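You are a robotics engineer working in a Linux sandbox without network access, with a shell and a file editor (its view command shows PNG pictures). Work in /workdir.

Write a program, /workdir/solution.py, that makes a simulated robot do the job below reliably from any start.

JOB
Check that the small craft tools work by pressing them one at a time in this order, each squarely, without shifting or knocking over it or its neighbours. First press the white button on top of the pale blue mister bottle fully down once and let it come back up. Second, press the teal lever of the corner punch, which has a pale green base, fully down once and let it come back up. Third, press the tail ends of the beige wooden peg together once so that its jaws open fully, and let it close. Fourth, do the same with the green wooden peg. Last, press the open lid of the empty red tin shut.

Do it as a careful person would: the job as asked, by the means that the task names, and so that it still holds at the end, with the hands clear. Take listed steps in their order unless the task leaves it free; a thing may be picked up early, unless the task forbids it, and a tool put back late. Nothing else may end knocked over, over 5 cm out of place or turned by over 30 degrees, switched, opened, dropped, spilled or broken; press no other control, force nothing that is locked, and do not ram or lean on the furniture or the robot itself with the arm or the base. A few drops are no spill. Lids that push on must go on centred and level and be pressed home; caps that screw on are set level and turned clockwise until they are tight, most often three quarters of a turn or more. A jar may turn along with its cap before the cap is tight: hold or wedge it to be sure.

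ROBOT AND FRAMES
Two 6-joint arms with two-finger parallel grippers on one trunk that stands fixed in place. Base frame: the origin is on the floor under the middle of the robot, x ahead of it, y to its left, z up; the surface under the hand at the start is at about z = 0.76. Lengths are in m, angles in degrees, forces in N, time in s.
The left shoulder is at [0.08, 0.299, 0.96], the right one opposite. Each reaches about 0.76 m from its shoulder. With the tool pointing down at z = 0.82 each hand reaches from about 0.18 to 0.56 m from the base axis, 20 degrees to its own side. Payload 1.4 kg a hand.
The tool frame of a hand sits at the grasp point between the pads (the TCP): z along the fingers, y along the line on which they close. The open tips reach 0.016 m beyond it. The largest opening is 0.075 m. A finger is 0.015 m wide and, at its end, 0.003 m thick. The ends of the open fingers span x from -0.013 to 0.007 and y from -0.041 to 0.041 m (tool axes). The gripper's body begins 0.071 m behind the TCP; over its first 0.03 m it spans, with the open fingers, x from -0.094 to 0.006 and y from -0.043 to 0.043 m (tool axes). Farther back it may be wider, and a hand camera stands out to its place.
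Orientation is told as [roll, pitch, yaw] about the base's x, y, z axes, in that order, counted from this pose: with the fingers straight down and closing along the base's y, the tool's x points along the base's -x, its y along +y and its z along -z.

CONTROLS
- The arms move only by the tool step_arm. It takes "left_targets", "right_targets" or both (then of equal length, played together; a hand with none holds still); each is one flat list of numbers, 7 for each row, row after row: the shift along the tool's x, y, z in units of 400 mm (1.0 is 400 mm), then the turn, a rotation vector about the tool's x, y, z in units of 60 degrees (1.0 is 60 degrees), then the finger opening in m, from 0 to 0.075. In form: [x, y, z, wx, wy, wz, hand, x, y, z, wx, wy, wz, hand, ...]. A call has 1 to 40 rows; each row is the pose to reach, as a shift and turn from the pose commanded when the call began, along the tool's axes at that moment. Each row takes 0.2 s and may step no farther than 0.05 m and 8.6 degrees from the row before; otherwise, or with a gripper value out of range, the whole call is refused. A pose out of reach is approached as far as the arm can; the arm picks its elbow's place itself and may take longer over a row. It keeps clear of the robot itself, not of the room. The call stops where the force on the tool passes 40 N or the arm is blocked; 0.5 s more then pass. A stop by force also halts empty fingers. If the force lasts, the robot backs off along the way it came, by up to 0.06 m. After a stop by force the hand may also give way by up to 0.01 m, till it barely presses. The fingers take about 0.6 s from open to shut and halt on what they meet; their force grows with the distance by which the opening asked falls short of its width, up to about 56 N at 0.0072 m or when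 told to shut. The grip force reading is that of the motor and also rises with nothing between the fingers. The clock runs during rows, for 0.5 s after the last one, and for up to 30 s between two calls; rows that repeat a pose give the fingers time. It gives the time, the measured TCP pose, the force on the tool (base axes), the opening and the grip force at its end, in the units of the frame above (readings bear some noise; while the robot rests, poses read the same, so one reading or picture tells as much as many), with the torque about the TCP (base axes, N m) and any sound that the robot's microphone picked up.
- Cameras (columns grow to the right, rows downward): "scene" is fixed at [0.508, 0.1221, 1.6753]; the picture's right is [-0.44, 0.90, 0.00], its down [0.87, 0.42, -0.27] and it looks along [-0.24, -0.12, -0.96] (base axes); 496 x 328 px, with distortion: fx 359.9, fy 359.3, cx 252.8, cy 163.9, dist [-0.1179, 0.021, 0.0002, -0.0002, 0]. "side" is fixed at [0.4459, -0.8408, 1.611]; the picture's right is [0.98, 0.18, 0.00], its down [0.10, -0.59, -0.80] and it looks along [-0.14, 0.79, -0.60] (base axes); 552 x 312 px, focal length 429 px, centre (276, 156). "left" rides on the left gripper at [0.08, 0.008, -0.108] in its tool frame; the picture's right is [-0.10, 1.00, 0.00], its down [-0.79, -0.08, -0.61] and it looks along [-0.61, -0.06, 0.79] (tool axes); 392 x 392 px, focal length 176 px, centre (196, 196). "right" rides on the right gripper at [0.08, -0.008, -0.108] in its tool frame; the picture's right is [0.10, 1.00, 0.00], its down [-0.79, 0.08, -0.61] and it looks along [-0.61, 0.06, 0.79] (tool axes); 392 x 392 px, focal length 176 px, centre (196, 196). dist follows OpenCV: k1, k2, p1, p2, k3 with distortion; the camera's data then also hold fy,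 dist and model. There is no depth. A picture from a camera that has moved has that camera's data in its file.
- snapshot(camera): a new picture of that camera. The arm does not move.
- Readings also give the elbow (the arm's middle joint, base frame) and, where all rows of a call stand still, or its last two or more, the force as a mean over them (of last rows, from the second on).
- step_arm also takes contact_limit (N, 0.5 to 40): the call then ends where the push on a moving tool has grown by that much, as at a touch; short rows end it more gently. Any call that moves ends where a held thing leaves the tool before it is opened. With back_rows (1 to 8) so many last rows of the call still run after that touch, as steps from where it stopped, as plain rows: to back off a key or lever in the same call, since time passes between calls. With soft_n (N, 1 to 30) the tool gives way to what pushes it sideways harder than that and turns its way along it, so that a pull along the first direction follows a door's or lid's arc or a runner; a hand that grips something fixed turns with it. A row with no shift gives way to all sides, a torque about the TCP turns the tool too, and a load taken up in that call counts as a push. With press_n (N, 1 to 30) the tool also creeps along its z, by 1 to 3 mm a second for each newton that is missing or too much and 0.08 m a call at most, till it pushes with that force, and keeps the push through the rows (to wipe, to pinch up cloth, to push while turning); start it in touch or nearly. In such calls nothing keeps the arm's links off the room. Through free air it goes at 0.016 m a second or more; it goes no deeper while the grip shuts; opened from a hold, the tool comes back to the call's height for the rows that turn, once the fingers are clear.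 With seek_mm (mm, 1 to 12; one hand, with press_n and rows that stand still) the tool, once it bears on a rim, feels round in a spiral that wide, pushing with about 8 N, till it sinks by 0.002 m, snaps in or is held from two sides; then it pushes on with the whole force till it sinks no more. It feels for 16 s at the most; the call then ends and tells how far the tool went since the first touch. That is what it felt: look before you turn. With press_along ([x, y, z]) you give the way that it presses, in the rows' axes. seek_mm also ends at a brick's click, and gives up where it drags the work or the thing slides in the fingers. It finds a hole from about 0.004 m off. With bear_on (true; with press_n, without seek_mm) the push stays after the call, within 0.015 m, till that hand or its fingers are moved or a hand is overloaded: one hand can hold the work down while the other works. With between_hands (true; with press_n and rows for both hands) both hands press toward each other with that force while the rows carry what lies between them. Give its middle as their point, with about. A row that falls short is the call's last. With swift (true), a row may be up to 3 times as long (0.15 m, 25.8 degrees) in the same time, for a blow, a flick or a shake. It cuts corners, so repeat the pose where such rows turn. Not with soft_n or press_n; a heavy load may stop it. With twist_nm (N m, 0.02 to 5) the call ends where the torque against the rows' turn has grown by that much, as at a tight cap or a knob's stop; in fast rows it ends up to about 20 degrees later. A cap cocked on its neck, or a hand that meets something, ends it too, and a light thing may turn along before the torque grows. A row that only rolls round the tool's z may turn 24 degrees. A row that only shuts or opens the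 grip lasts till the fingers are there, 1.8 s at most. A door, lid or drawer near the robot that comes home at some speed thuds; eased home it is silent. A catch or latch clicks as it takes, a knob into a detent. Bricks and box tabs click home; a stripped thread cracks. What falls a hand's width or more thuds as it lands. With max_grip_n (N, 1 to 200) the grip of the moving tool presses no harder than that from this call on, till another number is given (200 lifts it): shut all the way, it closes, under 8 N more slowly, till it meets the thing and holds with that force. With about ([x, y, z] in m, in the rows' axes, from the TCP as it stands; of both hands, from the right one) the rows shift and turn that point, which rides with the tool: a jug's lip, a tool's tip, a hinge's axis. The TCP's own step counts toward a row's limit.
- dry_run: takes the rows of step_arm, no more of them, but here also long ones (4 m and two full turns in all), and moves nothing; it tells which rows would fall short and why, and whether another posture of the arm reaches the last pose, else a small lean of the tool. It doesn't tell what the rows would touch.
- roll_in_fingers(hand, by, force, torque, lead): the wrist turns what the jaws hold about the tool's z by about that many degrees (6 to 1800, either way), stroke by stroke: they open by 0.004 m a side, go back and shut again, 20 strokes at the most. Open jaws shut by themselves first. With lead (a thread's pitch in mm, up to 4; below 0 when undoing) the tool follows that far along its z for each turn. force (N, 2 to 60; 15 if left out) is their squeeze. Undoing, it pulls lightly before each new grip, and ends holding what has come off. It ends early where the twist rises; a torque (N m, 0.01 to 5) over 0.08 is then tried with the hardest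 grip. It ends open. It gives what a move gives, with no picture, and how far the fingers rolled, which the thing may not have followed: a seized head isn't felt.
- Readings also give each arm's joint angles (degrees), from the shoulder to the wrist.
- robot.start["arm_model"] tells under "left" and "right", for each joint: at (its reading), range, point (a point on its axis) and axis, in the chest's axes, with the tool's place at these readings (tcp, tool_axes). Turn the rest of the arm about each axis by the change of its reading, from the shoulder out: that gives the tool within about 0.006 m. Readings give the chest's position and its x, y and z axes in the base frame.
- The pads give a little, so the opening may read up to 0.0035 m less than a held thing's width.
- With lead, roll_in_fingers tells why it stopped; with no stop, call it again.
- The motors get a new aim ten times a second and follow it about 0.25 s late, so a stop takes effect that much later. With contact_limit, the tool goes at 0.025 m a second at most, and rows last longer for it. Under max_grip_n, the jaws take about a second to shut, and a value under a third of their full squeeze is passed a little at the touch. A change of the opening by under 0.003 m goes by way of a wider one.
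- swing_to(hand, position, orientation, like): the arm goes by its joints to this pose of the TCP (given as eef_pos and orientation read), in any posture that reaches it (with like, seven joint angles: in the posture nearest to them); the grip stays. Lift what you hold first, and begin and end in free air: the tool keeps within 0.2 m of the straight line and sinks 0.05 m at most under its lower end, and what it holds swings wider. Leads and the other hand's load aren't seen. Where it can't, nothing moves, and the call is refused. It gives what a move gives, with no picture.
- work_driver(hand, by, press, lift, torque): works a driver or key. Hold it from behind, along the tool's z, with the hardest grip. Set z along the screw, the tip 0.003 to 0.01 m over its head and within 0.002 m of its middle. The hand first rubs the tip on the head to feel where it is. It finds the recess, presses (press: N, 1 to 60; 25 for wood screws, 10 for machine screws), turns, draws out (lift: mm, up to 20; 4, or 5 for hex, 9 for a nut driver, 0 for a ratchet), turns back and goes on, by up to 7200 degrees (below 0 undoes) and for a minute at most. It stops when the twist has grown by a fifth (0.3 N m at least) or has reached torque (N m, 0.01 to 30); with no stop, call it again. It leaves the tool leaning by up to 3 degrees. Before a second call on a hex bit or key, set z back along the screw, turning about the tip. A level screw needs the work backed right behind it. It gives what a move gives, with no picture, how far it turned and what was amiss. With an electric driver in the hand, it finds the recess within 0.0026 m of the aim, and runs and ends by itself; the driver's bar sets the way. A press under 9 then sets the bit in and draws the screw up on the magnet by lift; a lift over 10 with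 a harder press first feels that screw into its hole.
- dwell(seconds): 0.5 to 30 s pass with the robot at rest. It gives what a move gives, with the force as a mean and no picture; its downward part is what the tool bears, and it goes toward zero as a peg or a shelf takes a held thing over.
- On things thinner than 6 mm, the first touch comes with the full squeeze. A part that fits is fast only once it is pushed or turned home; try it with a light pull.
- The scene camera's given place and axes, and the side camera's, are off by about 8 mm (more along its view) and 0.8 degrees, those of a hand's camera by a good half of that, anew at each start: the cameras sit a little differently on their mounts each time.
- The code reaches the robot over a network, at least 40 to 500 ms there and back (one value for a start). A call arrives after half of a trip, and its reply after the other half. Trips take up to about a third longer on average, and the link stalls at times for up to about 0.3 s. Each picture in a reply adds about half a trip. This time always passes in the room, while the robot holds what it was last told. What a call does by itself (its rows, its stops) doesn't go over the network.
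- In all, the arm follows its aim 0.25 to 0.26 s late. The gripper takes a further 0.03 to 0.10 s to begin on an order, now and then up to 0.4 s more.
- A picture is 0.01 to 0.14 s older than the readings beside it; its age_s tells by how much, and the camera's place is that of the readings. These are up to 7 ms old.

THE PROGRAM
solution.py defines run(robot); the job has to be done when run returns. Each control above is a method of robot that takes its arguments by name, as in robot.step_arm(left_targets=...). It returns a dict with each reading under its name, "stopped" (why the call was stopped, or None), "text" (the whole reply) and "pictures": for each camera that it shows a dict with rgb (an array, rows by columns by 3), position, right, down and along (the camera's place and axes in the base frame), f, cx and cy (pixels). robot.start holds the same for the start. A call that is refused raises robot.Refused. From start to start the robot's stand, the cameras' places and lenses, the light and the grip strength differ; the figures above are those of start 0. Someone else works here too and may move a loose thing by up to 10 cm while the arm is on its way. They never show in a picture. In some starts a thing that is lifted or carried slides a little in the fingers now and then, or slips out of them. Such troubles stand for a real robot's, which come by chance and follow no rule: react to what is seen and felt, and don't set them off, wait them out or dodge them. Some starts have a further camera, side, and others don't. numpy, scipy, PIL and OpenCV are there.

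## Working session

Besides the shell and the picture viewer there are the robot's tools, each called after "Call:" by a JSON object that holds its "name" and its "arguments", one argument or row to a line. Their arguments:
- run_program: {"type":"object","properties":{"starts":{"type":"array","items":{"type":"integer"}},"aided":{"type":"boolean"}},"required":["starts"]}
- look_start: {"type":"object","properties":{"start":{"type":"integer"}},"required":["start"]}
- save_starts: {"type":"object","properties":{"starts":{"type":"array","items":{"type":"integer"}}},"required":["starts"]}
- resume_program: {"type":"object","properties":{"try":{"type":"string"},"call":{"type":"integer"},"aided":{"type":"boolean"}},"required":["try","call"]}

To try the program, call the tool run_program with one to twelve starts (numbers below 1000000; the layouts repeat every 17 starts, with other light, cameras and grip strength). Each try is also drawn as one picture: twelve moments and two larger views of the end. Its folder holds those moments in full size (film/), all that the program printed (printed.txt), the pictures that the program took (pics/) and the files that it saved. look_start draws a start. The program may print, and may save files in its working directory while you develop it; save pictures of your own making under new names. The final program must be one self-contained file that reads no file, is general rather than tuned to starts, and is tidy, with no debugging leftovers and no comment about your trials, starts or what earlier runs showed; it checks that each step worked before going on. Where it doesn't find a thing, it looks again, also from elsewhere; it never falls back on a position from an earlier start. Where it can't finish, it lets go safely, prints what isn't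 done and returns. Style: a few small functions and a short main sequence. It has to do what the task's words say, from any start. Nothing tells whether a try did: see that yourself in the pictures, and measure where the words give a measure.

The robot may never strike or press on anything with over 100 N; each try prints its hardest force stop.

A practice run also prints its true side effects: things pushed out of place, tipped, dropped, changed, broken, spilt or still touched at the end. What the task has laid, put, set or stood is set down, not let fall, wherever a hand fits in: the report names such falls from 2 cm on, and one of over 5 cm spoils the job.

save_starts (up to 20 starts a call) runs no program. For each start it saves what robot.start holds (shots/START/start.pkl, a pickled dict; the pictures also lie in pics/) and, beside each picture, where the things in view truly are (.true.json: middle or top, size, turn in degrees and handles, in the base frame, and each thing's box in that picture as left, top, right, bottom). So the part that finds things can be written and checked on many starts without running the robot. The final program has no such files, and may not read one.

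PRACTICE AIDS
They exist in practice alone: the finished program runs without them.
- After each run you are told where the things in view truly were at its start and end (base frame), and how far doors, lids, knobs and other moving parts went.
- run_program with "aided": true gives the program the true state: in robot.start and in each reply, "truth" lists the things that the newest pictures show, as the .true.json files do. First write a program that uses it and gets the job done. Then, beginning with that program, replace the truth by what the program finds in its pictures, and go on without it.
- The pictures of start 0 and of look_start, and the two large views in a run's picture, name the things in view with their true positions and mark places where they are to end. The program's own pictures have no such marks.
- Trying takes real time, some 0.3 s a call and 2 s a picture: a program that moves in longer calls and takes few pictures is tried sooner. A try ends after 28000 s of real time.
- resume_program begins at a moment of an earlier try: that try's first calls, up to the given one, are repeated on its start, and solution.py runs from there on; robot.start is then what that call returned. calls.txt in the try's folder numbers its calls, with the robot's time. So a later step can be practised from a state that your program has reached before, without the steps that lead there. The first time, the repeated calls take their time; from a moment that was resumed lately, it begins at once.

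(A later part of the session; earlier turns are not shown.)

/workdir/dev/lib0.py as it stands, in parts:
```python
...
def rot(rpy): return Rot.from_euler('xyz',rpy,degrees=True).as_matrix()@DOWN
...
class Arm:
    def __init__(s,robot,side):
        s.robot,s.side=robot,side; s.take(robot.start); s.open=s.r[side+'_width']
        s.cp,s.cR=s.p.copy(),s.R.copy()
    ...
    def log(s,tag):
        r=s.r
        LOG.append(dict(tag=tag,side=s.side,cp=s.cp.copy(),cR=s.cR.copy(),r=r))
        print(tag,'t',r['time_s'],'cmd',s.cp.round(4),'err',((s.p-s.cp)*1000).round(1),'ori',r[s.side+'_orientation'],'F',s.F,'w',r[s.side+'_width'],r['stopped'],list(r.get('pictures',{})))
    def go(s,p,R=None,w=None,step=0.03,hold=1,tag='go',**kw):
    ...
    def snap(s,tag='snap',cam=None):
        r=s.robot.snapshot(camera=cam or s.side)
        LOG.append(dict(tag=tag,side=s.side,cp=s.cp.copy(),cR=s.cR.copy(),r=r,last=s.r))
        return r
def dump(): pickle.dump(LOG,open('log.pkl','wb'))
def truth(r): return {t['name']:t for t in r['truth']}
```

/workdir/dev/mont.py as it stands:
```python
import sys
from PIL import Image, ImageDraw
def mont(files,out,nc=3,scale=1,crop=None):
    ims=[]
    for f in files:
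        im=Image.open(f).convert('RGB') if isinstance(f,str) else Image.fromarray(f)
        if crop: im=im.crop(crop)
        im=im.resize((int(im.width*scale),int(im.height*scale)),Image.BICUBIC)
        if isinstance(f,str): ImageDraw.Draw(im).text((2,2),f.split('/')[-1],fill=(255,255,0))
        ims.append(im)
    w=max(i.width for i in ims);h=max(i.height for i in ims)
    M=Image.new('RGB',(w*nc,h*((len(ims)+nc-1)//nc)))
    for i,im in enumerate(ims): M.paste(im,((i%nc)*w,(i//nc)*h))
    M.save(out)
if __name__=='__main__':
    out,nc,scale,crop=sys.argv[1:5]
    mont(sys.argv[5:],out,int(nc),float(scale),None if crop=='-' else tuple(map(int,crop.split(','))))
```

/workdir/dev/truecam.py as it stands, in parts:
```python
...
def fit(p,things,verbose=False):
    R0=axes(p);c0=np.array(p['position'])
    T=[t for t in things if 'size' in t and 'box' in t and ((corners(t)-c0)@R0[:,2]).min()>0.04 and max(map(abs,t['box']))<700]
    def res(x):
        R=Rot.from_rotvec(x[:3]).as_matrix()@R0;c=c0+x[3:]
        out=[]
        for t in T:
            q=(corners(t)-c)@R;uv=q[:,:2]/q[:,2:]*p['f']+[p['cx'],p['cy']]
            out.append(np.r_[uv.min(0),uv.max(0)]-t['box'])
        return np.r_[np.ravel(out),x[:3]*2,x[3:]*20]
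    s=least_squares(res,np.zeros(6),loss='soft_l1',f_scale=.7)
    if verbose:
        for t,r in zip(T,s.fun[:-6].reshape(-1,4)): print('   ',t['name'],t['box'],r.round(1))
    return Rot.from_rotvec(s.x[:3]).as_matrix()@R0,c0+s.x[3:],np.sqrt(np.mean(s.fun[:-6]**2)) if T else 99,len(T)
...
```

```bash
cd /workdir; python3 -c "
from PIL import Image
print(Image.open('runs/002_start0/film/00_0s.png').size)"
cat > dev/kin.py <<'E'
def fk(m,q,chest=np.array([0,0,.96])):
    R=np.eye(3);t=np.zeros(3);ax=[];pt=[]
    for a,p,d in zip(m['axis'],m['point'],np.radians(np.array(q)-m['at'])):
        a=np.array(a);p=np.array(p);ax.append(R@a);pt.append(R@p+t)
        Q=Rot.from_rotvec(a*d).as_matrix()
        t=t+R@(p-Q@p);R=R@Q
    P=R@m['tcp']+t
    J=np.array([np.r_[np.cross(a,P-p),a] for a,p in zip(ax,pt)]).T
    return P+chest,R@np.array(m['tool_axes']).T,J
def ik(m,p,R,q=None):
    q=np.array([20,35,0,80,60,90,20.] if q is None else q,float);lo,hi=np.array(m['range']).T
    for i in range(60):
        P,Q,J=fk(m,q)
        e=np.r_[p-P,Rot.from_matrix(R@Q.T).as_rotvec()]
        if np.abs(e).max()<2e-4: return q,True
        dq=J.T@np.linalg.solve(J@J.T+1e-5*np.eye(6),e)
        q=np.clip(q+np.degrees(dq)/max(1,np.abs(dq).max()/.3),lo,hi)
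    return q,False
E
cat > /tmp/t.py <<'E'
m=pickle.load(open('shots/0/start.pkl','rb'))['arm_model']['right']
L=pickle.load(open('runs/002_start0/log.pkl','rb'))
for e in L:
    if e['tag']=='go' and e['side']=='right':
        P,R,J=fk(m,e['r']['right_joint angles']);print(((P-e['r']['right_eef_pos'])*1000).round(1),Rot.from_matrix(R@rot(e['r']['right_orientation']).T).as_rotvec(degrees=True).round(1))
for pitch in (20,10,0,-10,-20):
  print('pitch',pitch)
  for z in (0.78,0.82,0.86,0.9,0.93,0.96,1.0,1.04):
    ok=[r for r in np.arange(0.1,0.75,0.01) if ik(m,np.array([0.06+r,-0.3,z]),rot([0,pitch,0]))[1]]
    print(' ',z,(round(min(ok),2),round(max(ok),2)) if ok else None)
E
cat dev/lib0.py dev/kin.py /tmp/t.py | python3 - | sed 's/np.float64//g'
```

```text
(640, 400)
[ 0.7 -0.2 -0.2] [ 0.  -0.1  0. ]
[ 0.  -0.2 -0.2] [-0.1  0.1 -0. ]
[ 0.1 -0.1 -0.3] [-0.1  0.   0.1]
[ 0.1 -0.4 -0.1] [-0.   0.1 -0.1]
[-0.4  0.1 -0. ] [-0.   0.1  0.1]
[0.  0.2 0.6] [0.1 0.  0. ]
[-0.  -0.  -0.4] [0. 0. 0.]
[-0.4  0.1  0.4] [-0.  -0.1  0. ]
[ 0.   0.1 -0.1] [ 0. -0.  0.]
pitch 20
  0.78 ((0.1), (0.4))
  0.82 ((0.1), (0.38))
  0.86 ((0.1), (0.36))
  0.9 ((0.1), (0.33))
  0.93 ((0.1), (0.29))
  0.96 ((0.1), (0.23))
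  1.0 None
  1.04 None
pitch 10
  0.78 ((0.1), (0.44))
  0.82 ((0.1), (0.43))
  0.86 ((0.1), (0.42))
  0.9 ((0.1), (0.39))
  0.93 ((0.1), (0.36))
  0.96 ((0.1), (0.33))
  1.0 ((0.15), (0.22))
  1.04 None
pitch 0
  0.78 ((0.1), (0.48))
  0.82 ((0.1), (0.48))
  0.86 ((0.1), (0.47))
  0.9 ((0.1), (0.45))
  0.93 ((0.1), (0.43))
  0.96 ((0.1), (0.4))
  1.0 ((0.1), (0.35))
  1.04 None
pitch -10
  0.78 ((0.1), (0.53))
  0.82 ((0.1), (0.52))
  0.86 ((0.1), (0.51))
  0.9 ((0.1), (0.5))
  0.93 ((0.1), (0.48))
  0.96 ((0.1), (0.46))
  1.0 ((0.1), (0.43))
  1.04 ((0.13), (0.38))
pitch -20
  0.78 ((0.13), (0.57))
  0.82 ((0.1), (0.56))
  0.86 ((0.1), (0.55))
  0.9 ((0.1), (0.54))
  0.93 ((0.1), (0.53))
  0.96 ((0.1), (0.51))
  1.0 ((0.1), (0.49))
  1.04 ((0.1), (0.46))
```

```bash
cd /workdir; cat > dev/e2.py <<'E'
from scipy.spatial.transform import Slerp
def path_ok(A,model,way):
    q=A.r[A.side+'_joint angles'];p0,R0=A.cp,A.cR
    for p,R in way:
        sl=Slerp([0,1],Rot.from_matrix([R0,R]))
        for t in np.linspace(0,1,8)[1:]:
            q,ok=ik(model,p0+(np.array(p)-p0)*t,sl(t).as_matrix(),q)
            if not ok or q[4]>87: return False
        p0,R0=np.array(p),R
    return True
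def visit(A,model,p,rpy,tag,high=None,w=0.075):
    p=np.array(p,float);R=rot(rpy)
    way=[(p,R)] if high is None else [(np.r_[A.cp[:2],high],A.cR),(np.r_[p[:2],high],R),(p,R)]
    if not path_ok(A,model,way): print('skip',tag,p,rpy);return
    for a,b in way:
        if np.linalg.norm(a-A.cp)>1e-4 or np.abs(b-A.cR).max()>1e-4 or w!=A.open: A.go(a,b,w=w)
    A.snap(tag)
def run(robot):
    R=Arm(robot,'right'); L=Arm(robot,'left');M=robot.start['arm_model']
    T=truth(robot.start);y0=T['corner punch']['centre'][1]
    try:
        L.go([0.28,0.42,1.0],rot([0,0,0]))
        m=M['right']
        y=y0-0.15
        visit(R,m,[0.30,y,0.96],[0,-10,0],'mister')
        visit(R,m,[0.40,y,0.94],[0,-10,0],'mister')
        visit(R,m,[0.46,y,0.94],[0,0,0],'mister')
        visit(R,m,[0.40,y+.01,0.93],[0,0,60],'mister')
        visit(R,m,[0.40,y-.01,0.93],[0,0,-60],'mister')
        visit(R,m,[0.41,y,0.93],[0,-35,0],'mister')
        visit(R,m,[0.34,y,0.93],[0,-40,0],'mister')
        visit(R,m,[0.345,y,0.86],[0,-40,0],'mister')
        y=y0
        visit(R,m,[0.33,y,0.85],[0,-10,0],'punch',0.95)
        visit(R,m,[0.39,y,0.835],[0,-10,0],'punch')
        visit(R,m,[0.40,y,0.835],[0,-10,40],'punch')
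        visit(R,m,[0.40,y+.02,0.84],[0,-10,80],'punch')
        visit(R,m,[0.37,y,0.835],[0,-35,10],'punch')
        visit(R,m,[0.28,-0.42,0.98],[0,-10,0],'park',0.95)
        m=M['left']
        y=y0+.25
        visit(L,m,[0.36,y,0.95],[0,-10,0],'tin')
        visit(L,m,[0.47,y,0.93],[0,-5,0],'tin')
        visit(L,m,[0.42,y-0.02,0.92],[0,-10,-80],'tin')
        visit(L,m,[0.42,y+0.02,0.92],[0,-10,70],'tin')
        visit(L,m,[0.36,y,0.92],[0,-20,0],'tin')
        visit(L,m,[0.36,y,0.83],[0,-30,0],'tin')
        y=y0+.12
        for x,tag in ((0.32,'beige'),(0.43,'green')):
            visit(L,m,[x,y,0.85],[0,-5,0],tag,0.86)
            visit(L,m,[x+.02,y,0.80],[0,-5,0],tag)
            visit(L,m,[x+.005,y,0.80],[0,-20,0],tag)
            visit(L,m,[x,y,0.795],[0,-35,0],tag)
            visit(L,m,[x,y,0.80],[0,-20,-30],tag)
            visit(L,m,[x,y,0.80],[0,-20,20],tag)
        visit(L,m,[0.43,y-.02,0.80],[0,-10,0],tag,w=0.0)
        visit(L,m,[0.28,0.42,0.98],[0,-10,0],'park',0.95)
    finally: dump()
E
cat dev/lib0.py dev/kin.py dev/e2.py > solution.py
```

```text
(no output)
```

Call:
{"name": "run_program", "arguments": {
  "starts": [5],
  "aided": true
}}

```text
start 5: the program crashed; ended at 0 s after 1 calls; force stops 0; side effects: none; picture: runs/003_start5/film.png
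truly, at the start (base frame, m): mister button middle [0.4, -0.2, 0.893], slid to -0.0 (shut 0.0, open 0.006); corner punch lever middle [0.404, -0.05, 0.799], turned to -0.0 degrees (shut 0.0, open 11.0); beige clip jaw middle [0.32, 0.075, 0.768], turned to -0.0 degrees (shut 0.0, open 12.0); green clip jaw middle [0.43, 0.075, 0.768], turned to -0.0 degrees (shut 0.0, open 12.0); clip tin lid middle [0.471, 0.2, 0.829], turned to 100.0 degrees (shut 0.0, open 115.0); clip tin middle [0.42, 0.2, 0.773], turned -90.0 degrees; corner punch middle [0.396, -0.05, 0.781], turned -90.0 degrees; beige wooden clip middle [0.32, 0.07, 0.762], turned -90.0 degrees; water mister middle [0.4, -0.2, 0.82], turned -90.0 degrees; green wooden clip middle [0.43, 0.07, 0.762], turned -90.0 degrees; long copper strip middle [0.624, 0.188, 0.765], turned 100.0 degrees; short copper strip middle [0.63, 0.212, 0.766], turned 68.0 degrees; copper spacer panel middle [0.587, -0.005, 0.766], turned -93.0 degrees; black card panel middle [0.587, -0.003, 0.765], turned -94.0 degrees; copper art deco frame middle [0.596, -0.104, 0.765], turned -95.0 degrees
truly, at the end (base frame, m): mister button middle [0.4, -0.2, 0.893], slid to -0.0 (shut 0.0, open 0.006); corner punch lever middle [0.404, -0.05, 0.799], turned to -0.0 degrees (shut 0.0, open 11.0); beige clip jaw middle [0.32, 0.075, 0.768], turned to -0.0 degrees (shut 0.0, open 12.0); green clip jaw middle [0.43, 0.075, 0.768], turned to -0.0 degrees (shut 0.0, open 12.0); clip tin lid middle [0.471, 0.2, 0.829], turned to 100.0 degrees (shut 0.0, open 115.0); clip tin middle [0.42, 0.2, 0.773], turned -90.0 degrees; corner punch middle [0.396, -0.05, 0.781], turned -90.0 degrees; beige wooden clip middle [0.32, 0.07, 0.762],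 turned -90.0 degrees; water mister middle [0.4, -0.2, 0.82], turned -90.0 degrees; green wooden clip middle [0.43, 0.07, 0.762], turned -90.0 degrees; long copper strip middle [0.624, 0.188, 0.765], turned 100.0 degrees; short copper strip middle [0.63, 0.212, 0.766], turned 68.0 degrees; copper spacer panel middle [0.587, -0.005, 0.766], turned -93.0 degrees; black card panel middle [0.587, -0.003, 0.765], turned -94.0 degrees; copper art deco frame middle [0.596, -0.104, 0.765], turned -95.0 degrees
truly, parts that move: mister button slides from 0 (shut) to 6 (open) mm: -0 at the start, -0 to -0 on the way, -0 at the end; corner punch lever turns from 0 (shut) to 11 (open) degrees: -0 at the start, -0 to -0 on the way, -0 at the end; beige clip jaw turns from 0 (shut) to 12 (open) degrees: -0 at the start, -0 to -0 on the way, -0 at the end; green clip jaw turns from 0 (shut) to 12 (open) degrees: -0 at the start, -0 to -0 on the way, -0 at the end; clip tin lid turns from 0 (shut) to 115 (open) degrees: 100 at the start, 100 to 100 on the way, 100 at the end
Traceback (most recent call last):
  File "solution.py", line 72, in run
    L.go([0.28,0.42,1.0],rot([0,0,0]))
    ~~~~^^^^^^^^^^^^^^^^^^^^^^^^^^^^^^
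  File "solution.py", line 25, in go
    s.take(s.robot.step_arm(**{s.side+'_targets':[float(x) for x in rows]},**kw))
           ~~~~~~~~~~~~~~~~^^^^^^^^^^^^^^^^^^^^^^^^^^^^^^^^^^^^^^^^^^^^^^^^^^^^^
Refused: 0.0752 is not a number from 0 to 0.075
```

```bash
cd /workdir; sed -i "s/s.open=s.r\[side+'_width'\]/s.open=0.075/" dev/lib0.py; python3 - <<'E'
s=open('/workdir/dev/lib0.py').read()
s=s.replace("        print(tag,'t'","        if VERB or r['stopped'] or 'reach' in r['text']: print(tag,'t'").replace("LOG=[]","LOG=[];VERB=False")
open('/workdir/dev/lib0.py','w').write(s)
E
cat dev/lib0.py dev/kin.py dev/e2.py > solution.py
```

```text
(no output)
```

Call:
{"name": "run_program", "arguments": {
  "starts": [0],
  "aided": true
}}

```text
start 0: the program ran to its end; ended at 123 s after 77 calls; force stops 0; side effects: none; picture: runs/004_start0/film.png
truly, at the start (base frame, m): mister button middle [0.4, -0.15, 0.893], slid to -0.0 (shut 0.0, open 0.006); corner punch lever middle [0.404, 0.0, 0.799], turned to -0.0 degrees (shut 0.0, open 11.0); beige clip jaw middle [0.32, 0.125, 0.768], turned to -0.0 degrees (shut 0.0, open 12.0); green clip jaw middle [0.43, 0.125, 0.768], turned to -0.0 degrees (shut 0.0, open 12.0); clip tin lid middle [0.471, 0.25, 0.829], turned to 100.0 degrees (shut 0.0, open 115.0); corner punch middle [0.396, 0.0, 0.781], turned -90.0 degrees; water mister middle [0.4, -0.15, 0.82], turned -90.0 degrees; clip tin middle [0.42, 0.25, 0.773], turned -90.0 degrees; beige wooden clip middle [0.32, 0.12, 0.762], turned -90.0 degrees; green wooden clip middle [0.43, 0.12, 0.762], turned -90.0 degrees; long copper strip middle [0.624, 0.238, 0.765], turned 100.0 degrees; short copper strip middle [0.63, 0.262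, 0.766], turned 68.0 degrees; copper spacer panel middle [0.587, 0.045, 0.766], turned -93.0 degrees; black card panel middle [0.587, 0.047, 0.765], turned -94.0 degrees; copper art deco frame middle [0.596, -0.054, 0.765], turned -95.0 degrees
truly, at the end (base frame, m): mister button middle [0.4, -0.15, 0.893], slid to -0.0 (shut 0.0, open 0.006); corner punch lever middle [0.404, 0.0, 0.799], turned to -0.0 degrees (shut 0.0, open 11.0); beige clip jaw middle [0.314, 0.124, 0.768], turned to -0.0 degrees (shut 0.0, open 12.0); green clip jaw middle [0.425, 0.122, 0.768], turned to -0.0 degrees (shut 0.0, open 12.0); clip tin lid middle [0.467, 0.253, 0.829], turned to 96.6 degrees (shut 0.0, open 115.0); clip tin middle [0.419, 0.253, 0.773], turned -89.0 degrees; water mister middle [0.4, -0.15, 0.82], turned -90.0 degrees; beige wooden clip middle [0.313, 0.119, 0.762], turned -99.0 degrees; cream card base middle [0.575, -0.505, 0.76], turned -88.0 degrees; green wooden clip middle [0.424, 0.118, 0.762], turned -98.0 degrees; white background panel middle [0.615, -0.35, 0.76], turned -92.0 degrees; short copper strip middle [0.63, 0.262, 0.766], turned 68.0 degrees; long copper strip middle [0.624, 0.238, 0.765], turned 100.0 degrees
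truly, parts that move: mister button slides from 0 (shut) to 6 (open) mm: -0 at the start, -0 to -0 on the way, -0 at the end; corner punch lever turns from 0 (shut) to 11 (open) degrees: -0 at the start, -0 to -0 on the way, -0 at the end; beige clip jaw turns from 0 (shut) to 12 (open) degrees: -0 at the start, -0 to -0 on the way, -0 at the end; green clip jaw turns from 0 (shut) to 12 (open) degrees: -0 at the start, -0 to -0 on the way, -0 at the end; clip tin lid turns from 0 (shut) to 115 (open) degrees: 100 at the start, 96.6 to 100 on the way, 96.6 at the end
skip mister [ 0.46 -0.15  0.94] [0, 0, 0]
```

```bash
cd /workdir; ls runs/004_start0/pics/*.png | grep -v 000_ | tr '\n' ' '; F=($(ls runs/004_start0/pics/*.png | grep -v 000_)); python3 dev/mont.py /tmp/a.png 4 1.6 76,60,316,300 ${F[@]:0:12}; python3 dev/mont.py /tmp/b.png 3 1.5 30,30,362,300 ${F[@]:13:6};  python3 dev/mont.py /tmp/c.png 4 3 135,110,265,220 ${F[@]:19:12}
```

```text
runs/004_start0/pics/003_right.png runs/004_start0/pics/006_right.png runs/004_start0/pics/008_right.png runs/004_start0/pics/011_right.png runs/004_start0/pics/013_right.png runs/004_start0/pics/016_right.png runs/004_start0/pics/018_right.png runs/004_start0/pics/023_right.png runs/004_start0/pics/025_right.png runs/004_start0/pics/028_right.png runs/004_start0/pics/030_right.png runs/004_start0/pics/033_right.png runs/004_start0/pics/038_right.png runs/004_start0/pics/040_left.png runs/004_start0/pics/043_left.png runs/004_start0/pics/046_left.png runs/004_start0/pics/049_left.png runs/004_start0/pics/051_left.png runs/004_start0/pics/054_left.png runs/004_start0/pics/059_left.png runs/004_start0/pics/061_left.png runs/004_start0/pics/063_left.png runs/004_start0/pics/066_left.png runs/004_start0/pics/068_left.png runs/004_start0/pics/071_left.png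 runs/004_start0/pics/076_left.png runs/004_start0/pics/078_left.png runs/004_start0/pics/080_left.png runs/004_start0/pics/083_left.png runs/004_start0/pics/085_left.png runs/004_start0/pics/088_left.png runs/004_start0/pics/090_left.png runs/004_start0/pics/095_left.png 
```

View /tmp/a.png

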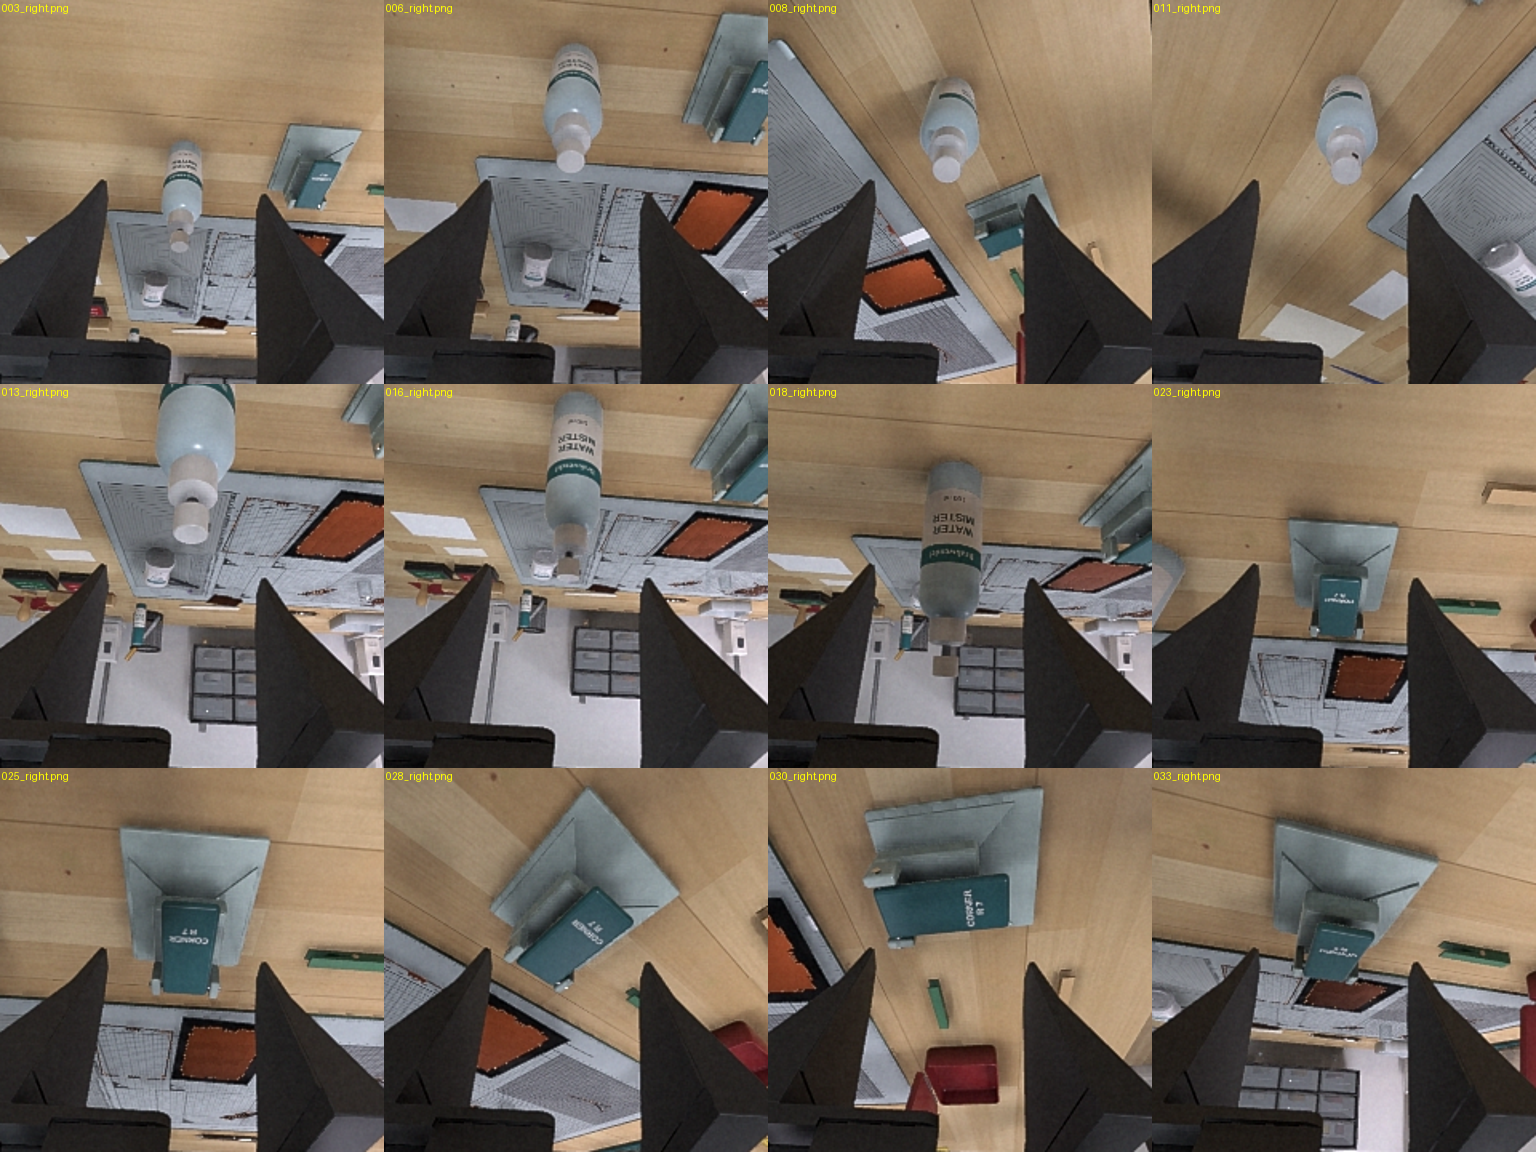

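View /tmp/b.png

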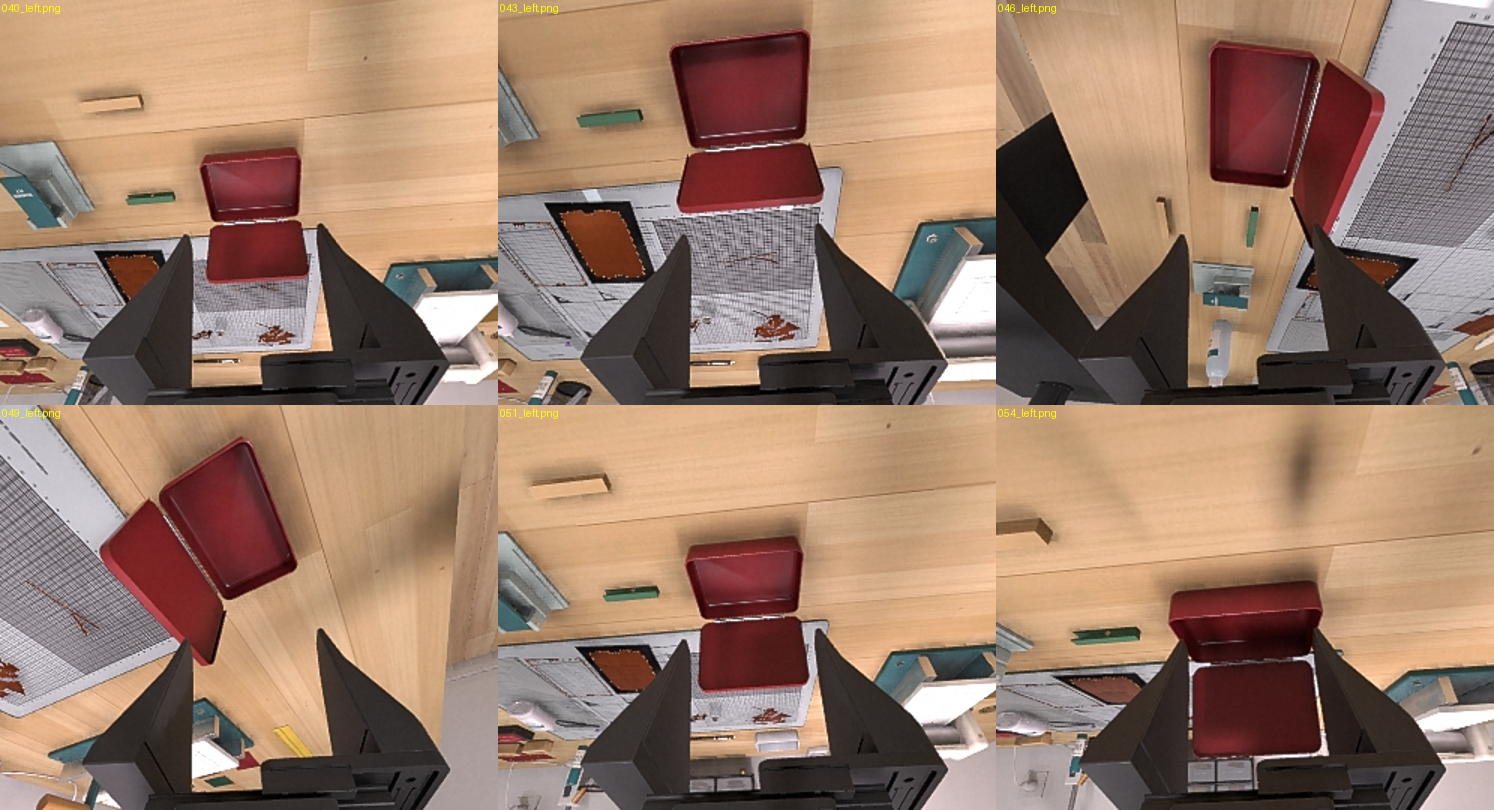

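View /tmp/c.png

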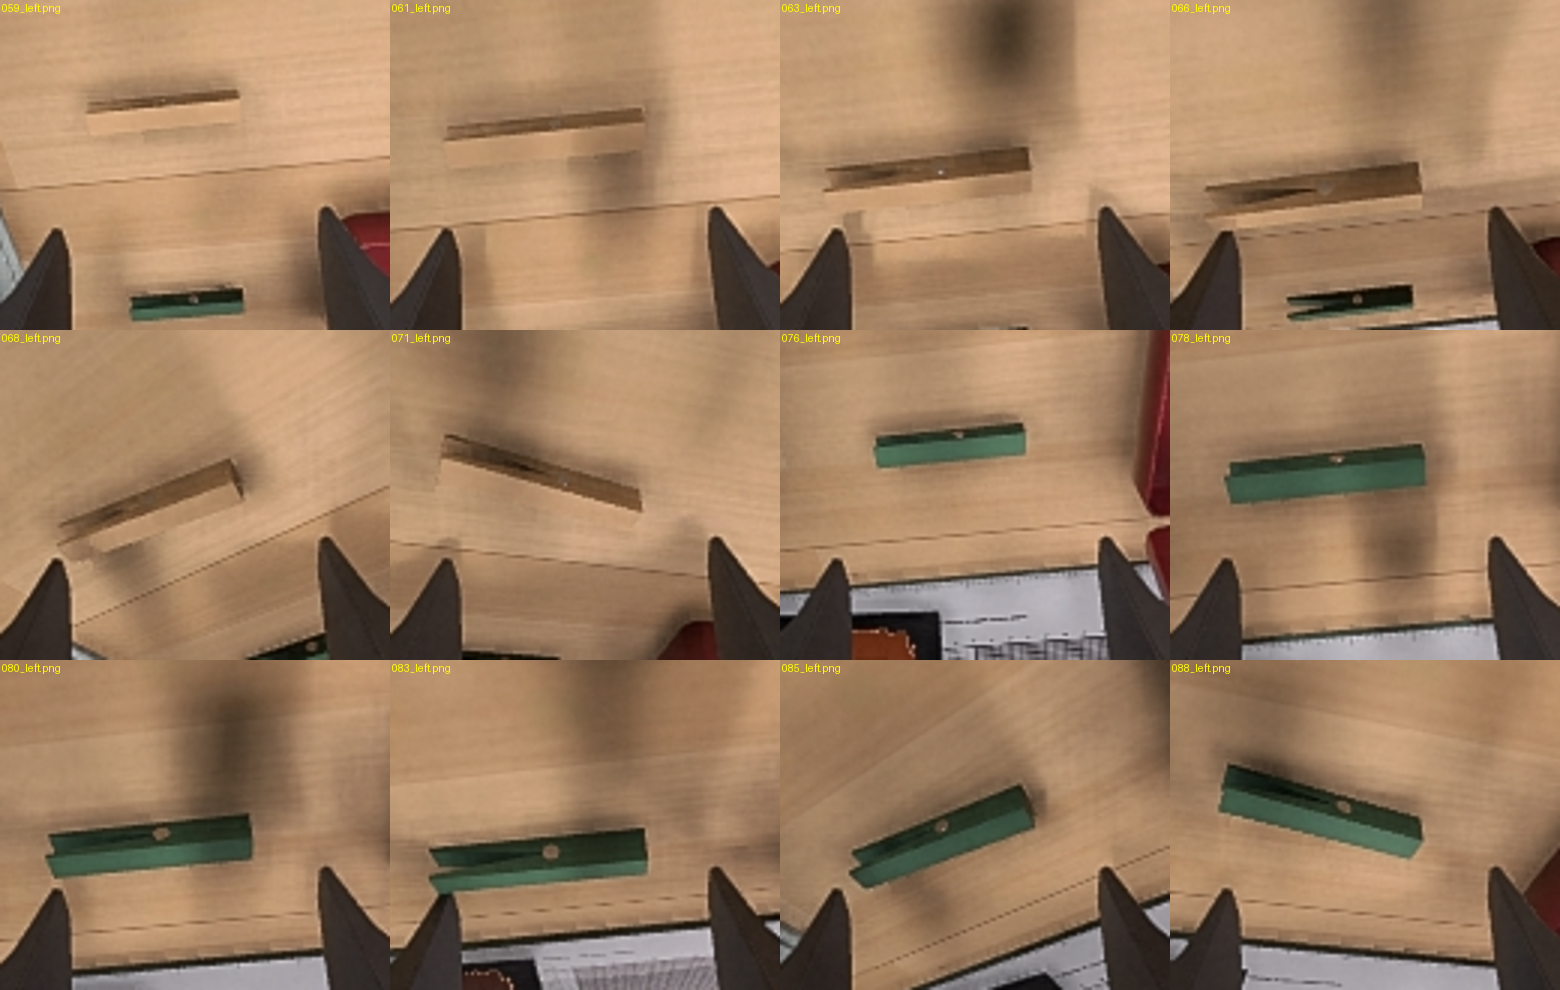

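```bash
cd /workdir; cat > dev/geo.py <<'E'
import numpy as np, cv2, pickle, json
from scipy.spatial import ConvexHull
from scipy.spatial.transform import Rotation as Rot
from scipy.optimize import least_squares
from scipy.ndimage import map_coordinates
np.set_printoptions(suppress=True,precision=2,linewidth=200)
def slab(x0,x1,hw,z0,z1,r=0):
    if r==0: return np.array([[x,y,z] for x in(x0,x1) for y in(-hw,hw) for z in(z0,z1)])/1000
    out=[]
    for k,(cx,cy) in enumerate([(x1-r,hw-r),(x0+r,hw-r),(x0+r,r-hw),(x1-r,r-hw)]):
        for a in np.radians(k*90+np.linspace(0,90,5)): out+=[[cx+r*np.cos(a),cy+r*np.sin(a),z] for z in(z0,z1)]
    return np.array(out)/1000
def lathe(*prof):
    a=np.radians(np.arange(0,360,10))
    return np.array([[r*np.cos(t),r*np.sin(t),z] for r,z in prof for t in a])/1000
def turn(P,deg,px,pz):
    c=np.array([px,0,pz])/1000
    return Rot.from_euler('y',deg,degrees=True).apply(P-c)+c
D=dict(bx0=-46,bx1=46,bw=40,bz=6,hx0=-14,hx1=24,hw=20,hz=24,lx0=-26,lx1=42,lw=15,lz0=36,px0=30,px1=44,pw=20,pz=42,
       mr=20,mz1=92,mr2=17,mz2=101,cr=10,cz0=107,cz1=120,br=7,bz0=127,
       kw=4.5,kh=10,kt=1.3,kl=30,
       tr=10,tz=26,tx=40,tw=55,dx0=-41,dx1=41,dw=56,dz0=21,dz1=29)
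def models(D,lid=100):
    g=type('D',(),D)
    half=lambda pts:np.array([[x,y,z] for x,z in pts for y in(-g.kw,g.kw)])/1000
    low=[(-g.kl,0),(g.kl,0),(g.kl,g.kh/2),(4,g.kh/2),(-g.kl,g.kt)]
    peg=[half(low),half([(x,g.kh-z) for x,z in low])]
    return {'punch':[slab(g.bx0,g.bx1,g.bw,0,g.bz),slab(g.hx0,g.hx1,g.hw,g.bz,g.hz,4),slab(g.lx0,g.lx1,g.lw,g.lz0,42,3)],
     'mister':[lathe((g.mr,0),(g.mr,g.mz1),(g.mr2,g.mz2),(g.cr,g.cz0)),lathe((g.cr,g.cz0),(g.cr,g.cz1)),lathe((g.br,g.bz0),(g.br,139))],
     'beige':peg,'green':peg,
     'tin':[slab(-g.tx,g.tx,g.tw,0,g.tz,g.tr),turn(slab(g.dx0,g.dx1,g.dw,g.dz0,g.dz1,g.tr),lid,43,27)]}
class Part:
    def __init__(s,V):
        h=ConvexHull(V);s.V=V;s.planes=np.unique(h.equations.round(7),axis=0)
        E=[(*np.delete(t,k),i,j) for i,(t,nb) in enumerate(zip(h.simplices,h.neighbors)) for k,j in enumerate(nb) if i<j]
        E=np.array(E);s.e=E[:,:2];s.f=h.equations[E[:,2:]]
        s.sharp=(s.f[:,0,:3]*s.f[:,1,:3]).sum(1)<.6
    def edges(s,eye):
        front=(s.f@np.r_[eye,1]>0).sum(1)
        return s.e[(front==1)|((front==2)&s.sharp)]
    def hides(s,P,eye):
        a=P@s.planes[:,:3].T+s.planes[:,3]+2e-4;b=(eye-P)@s.planes[:,:3].T
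        t=-a/np.where(b==0,1e-12,b)
        return np.maximum(np.where(b<0,t,0).max(1),0)<np.where(b>=0,t,1).min(1)
def samples(parts,eye,gap=0.002):
    out=[]
    for k,p in enumerate(parts):
        for i,j in p.edges(eye):
            n=max(1,int(round(np.linalg.norm(p.V[i]-p.V[j])/gap)))
            out+=[(k,i,j,(m+.5)/n) for m in range(n)]
    off=np.cumsum([0]+[len(p.V) for p in parts]);out=np.array(out)
    I=(off[out[:,0].astype(int)]+out[:,1]).astype(int);J=(off[out[:,0].astype(int)]+out[:,2]).astype(int);t=out[:,3:]
    V=np.vstack([p.V for p in parts]);P=V[I]*(1-t)+V[J]*t
    ok=~np.any([p.hides(P,eye) for p in parts],0)
    return I[ok],J[ok],t[ok]
def axes(p): 
    return Rot.from_matrix(np.array([p['right'],p['down'],p['along']]).T).as_matrix()
def proj(P,R,c,p):
    q=(P-c)@R;return q[...,:2]/np.maximum(q[...,2:],1e-3)*p['f']+[p['cx']-.5,p['cy']-.5]
def place(y0): return {'punch':(.396,y0,0),'mister':(.4,y0-.15,0),'beige':(.32,y0+.12,90),'green':(.43,y0+.12,90),'tin':(.42,y0+.25,0)}
def world(V,pl): return Rot.from_euler('z',pl[2],degrees=True).apply(V)+[pl[0],pl[1],.76]
def fingers(rgb):
    g=cv2.GaussianBlur(rgb,(0,0),1).astype(float)
    m=((g.max(2)<85)&(g.max(2)-g.min(2)<14)).astype(np.uint8)
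    n,l=cv2.connectedComponents(cv2.morphologyEx(m,cv2.MORPH_OPEN,np.ones((3,3))))
    return cv2.dilate((l==l[370,196]).astype(np.uint8),np.ones((7,7)))>0
def search(img,uv,nrm,k):
    d=np.arange(-k,k+.01,.25);xy=(uv[:,None]+d[None,:,None]*nrm[:,None]).astype(np.float32)
    n32=nrm[:,None].astype(np.float32)*.5
    g=np.linalg.norm(cv2.remap(img,xy+n32,None,cv2.INTER_CUBIC)-cv2.remap(img,xy-n32,None,cv2.INTER_CUBIC),axis=2)
    pk=np.zeros_like(g,bool);pk[:,1:-1]=(g[:,1:-1]>=g[:,:-2])&(g[:,1:-1]>g[:,2:])
    sc=pk*np.minimum(g,.15)*np.exp(-.5*(d/(k*.6))**2)
    b=sc.argmax(1);st=(g*pk)[np.arange(len(b)),b]
    return d[b],np.clip(st/.08,0,1)*(st>.015)
def logimg(rgb): return cv2.GaussianBlur(np.sqrt(rgb.astype(np.float32)/255)*2,(0,0),.6)
def overlay(rgb,uv,sc=3,box=None):
    im=cv2.resize(rgb,None,fx=sc,fy=sc,interpolation=cv2.INTER_CUBIC)
    for u,v in uv:
        if 0<=u<rgb.shape[1] and 0<=v<rgb.shape[0]: cv2.circle(im,(int((u+.5)*sc),int((v+.5)*sc)),1 if sc>3 else 0,(0,0,255) if False else (255,255,0),-1)
    if box: im=im[int(box[1]*sc):int(box[3]*sc),int(box[0]*sc):int(box[2]*sc)]
    return im
def matches(p,R,c,Mo,PL,k,img,mask):
    out=[]
    for n,pl in PL.items():
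        parts=Mo[n];eye=Rot.from_euler('z',-pl[2],degrees=True).apply(c-[pl[0],pl[1],.76])
        I,J,t=samples(parts,eye,0.003 if n in('tin','mister') else .002);V=world(np.vstack([q.V for q in parts]),pl)
        P=V[I]*(1-t)+V[J]*t;uv=proj(P,R,c,p);d=proj(P+(V[J]-V[I])*.01,R,c,p)-uv
        nrm=d[:,::-1]*[1,-1]/(np.linalg.norm(d,axis=1,keepdims=True)+1e-12)
        ok=(uv>k+2).all(1)&(uv<390-k).all(1)&((P-c)@R[:,2]>.03)
        ok[ok]=~mask[uv[ok,1].astype(int),uv[ok,0].astype(int)]
        if ok.sum()<5: continue
        s,w=search(img,uv[ok],nrm[ok],k)
        out.append((n,I[ok],J[ok],t[ok],uv[ok]+s[:,None]*nrm[ok],nrm[ok],w,P[ok]))
    return out
def truecam(p,tcp,Mo,PL,x0=None):
    """x: rotation about the tcp (world axes), shift"""
    R0=axes(p);c0=np.array(p['position']);img=logimg(p['rgb']);mask=fingers(p['rgb'])
    def cam(x):
        E=Rot.from_rotvec(x[:3]).as_matrix();return E@R0,tcp+E@(c0-tcp)+x[3:]
    best=None
    starts=[np.zeros(6)] if x0 is None else [x0]
    if x0 is None: starts+=[np.r_[np.random.RandomState(i).randn(3)*.04,np.random.RandomState(i+99).randn(3)*.005] for i in range(8)]
    for x in starts:
        for k in ((14,10,7,5,3,2,1.5) if x0 is None else (6,4,3,2,1.5)):
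            m=matches(p,*cam(x),Mo,PL,k,img,mask)
            if not m: return x,0,cam(x),m
            tg,nr,w,P=[np.concatenate([e[i] for e in m]) for i in(4,5,6,7)]
            f=lambda x:np.r_[((proj(P,*cam(x),p)-tg)*nr).sum(1)*w,x[:3]*5,x[3:]*50]
            s=least_squares(f,x,loss='cauchy',f_scale=k/5,max_nfev=8);x=s.x
        r=((proj(P,*cam(x),p)-tg)*nr).sum(1);q=np.mean(w*(abs(r)<.6))
        if best is None or q>best[1]: best=(x,q,cam(x),m)
    return best
E
cat > dev/fit1.py <<'E'
from geo import *
from mont import mont
L=[e for e in pickle.load(open('../runs/004_start0/log.pkl','rb')) if 'last' in e]
Mo={n:[Part(V) for V in ps] for n,ps in models(D).items()}
PL=place(0);ims=[];res=[]
for i,e in enumerate(L[:25]):
    p=e['r']['pictures'][e['side']];tcp=np.array(e['last'][e['side']+'_eef_pos'])
    moved=[t['name'] for t in e['r']['truth'] if t['name'] in('beige wooden clip','green wooden clip','clip tin') and t['yaw']!=-90]
    x,q,(R,c),m=truecam(p,tcp,Mo,PL)
    print(i,e['tag'],e['side'],tcp,e['last'][e['side']+'_orientation'],'rot',np.degrees(x[:3]),'sh',x[3:]*1000,'q %.2f'%q,moved,flush=True)
    res.append(x)
    ims.append(overlay(p['rgb'],proj(np.vstack([k[7] for k in m]),R,c,p),2,(66,40,326,260)))
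pickle.dump(res,open('cams004.pkl','wb'))
mont([ims[i] for i in(0,2,4,6,8,9,10,11,14,15,16,22)],'/tmp/a.png',3)
E
cd dev; time python3 fit1.py
```

```text
0 mister right [ 0.3  -0.15  0.96] [-0.1, -9.5, 0.1] rot [ 0.11  0.42 -1.6 ] sh [ 1.13  4.6  -5.79] q 0.65 []
1 mister right [ 0.4  -0.15  0.94] [-0.1, -10.5, 0.0] rot [ 0.39  1.4  -1.59] sh [ 4.3   4.45 -7.25] q 0.61 []
2 mister right [ 0.4  -0.14  0.93] [-0.2, -0.2, 59.4] rot [-0.45  0.19 -1.94] sh [-3.85  3.05 -7.58] q 0.79 []
3 mister right [ 0.4  -0.16  0.93] [-0.6, 0.1, -59.4] rot [ 0.16  0.25 -1.98] sh [ 5.49  0.46 -8.11] q 0.61 []
4 mister right [ 0.41 -0.15  0.93] [-0.1, -34.3, -0.3] rot [ 0.9   2.44 -0.47] sh [ 9.24  3.56 -8.33] q 0.50 []
5 mister right [ 0.34 -0.15  0.93] [-0.1, -39.3, 0.1] rot [ 0.62  1.35 -1.53] sh [ 5.64  3.72 -4.01] q 0.60 []
6 mister right [ 0.34 -0.15  0.86] [0.5, -40.1, -0.6] rot [ 0.49  0.96 -1.98] sh [ 2.92  5.72 -4.45] q 0.54 []
7 punch right [ 0.33 -0.    0.86] [0.2, -10.8, 0.0] rot [-0.23  0.56 -1.78] sh [ 4.18  2.24 -7.33] q 0.66 []
8 punch right [ 0.39 -0.    0.84] [0.0, -10.7, -0.1] rot [-1.11  0.3  -1.66] sh [ 2.13  4.53 -6.83] q 0.60 []
9 punch right [ 0.4  -0.    0.84] [-0.3, -10.3, 39.4] rot [-0.51 -0.25 -1.62] sh [-1.35  3.03 -9.09] q 0.64 []
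10 punch right [0.4  0.02 0.84] [-0.5, -10.0, 79.4] rot [-1.44  0.3  -1.84] sh [-4.03  0.46 -6.36] q 0.73 []
11 punch right [ 0.37 -0.    0.83] [-0.6, -33.9, 10.7] rot [ 0.19  1.1  -1.22] sh [ 4.28  2.86 -6.52] q 0.66 []
12 park right [ 0.28 -0.42  0.98] [-0.1, -9.4, -0.2] rot [0.24 0.63 5.43] sh [34.01 -8.49  0.7 ] q 0.56 []
13 tin left [0.36 0.25 0.95] [-0.3, -9.7, 0.2] rot [-0.54  2.97  0.04] sh [-12.69   0.25   2.65] q 0.71 []
14 tin left [0.47 0.25 0.93] [0.2, -5.8, 0.2] rot [2.25 3.   1.11] sh [-13.17  -8.08   6.47] q 0.61 []
15 tin left [0.42 0.23 0.92] [-0.5, -9.6, -79.5] rot [0.66 2.35 0.47] sh [-5.96 13.47  3.46] q 0.76 []
16 tin left [0.42 0.27 0.92] [0.0, -9.6, 69.4] rot [-1.05  2.55 -0.05] sh [ -5.26 -12.88   3.41] q 0.80 []
17 tin left [0.36 0.25 0.92] [0.3, -19.5, 0.3] rot [-0.36  3.24 -0.26] sh [-12.52   1.2   -1.69] q 0.65 []
18 tin left [0.36 0.25 0.83] [-0.4, -30.3, 0.3] rot [-2.63  4.43 -2.62] sh [-8.85  6.18 -3.29] q 0.43 []
19 beige left [0.32 0.12 0.86] [-0.3, -5.8, 0.2] rot [1.16 3.05 0.19] sh [-9.01  6.62  4.47] q 0.67 []
20 beige left [0.34 0.12 0.8 ] [0.1, -5.3, 0.3] rot [ 0.97  3.24 -0.  ] sh [-10.18   5.26   5.08] q 0.69 []
21 beige left [0.32 0.12 0.8 ] [0.1, -19.1, -0.2] rot [-0.44  1.13 -0.56] sh [-11.53  12.44  -2.45] q 0.51 []
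22 beige left [0.32 0.12 0.79] [0.1, -34.5, 0.0] rot [-0.78  3.81 -1.15] sh [-17.14   9.38   2.04] q 0.39 []
23 beige left [0.32 0.12 0.8 ] [0.3, -20.7, -29.9] rot [-0.07  2.6  -0.83] sh [-5.5  12.75 -2.34] q 0.42 ['beige wooden clip']
24 beige left [0.32 0.12 0.8 ] [-0.7, -19.9, 19.8] rot [ 0.96  6.24 -0.34] sh [-5.79  5.27  4.39] q 0.52 ['beige wooden clip']
real	0m25.277s
user	0m25.084s
sys	0m0.249s
```

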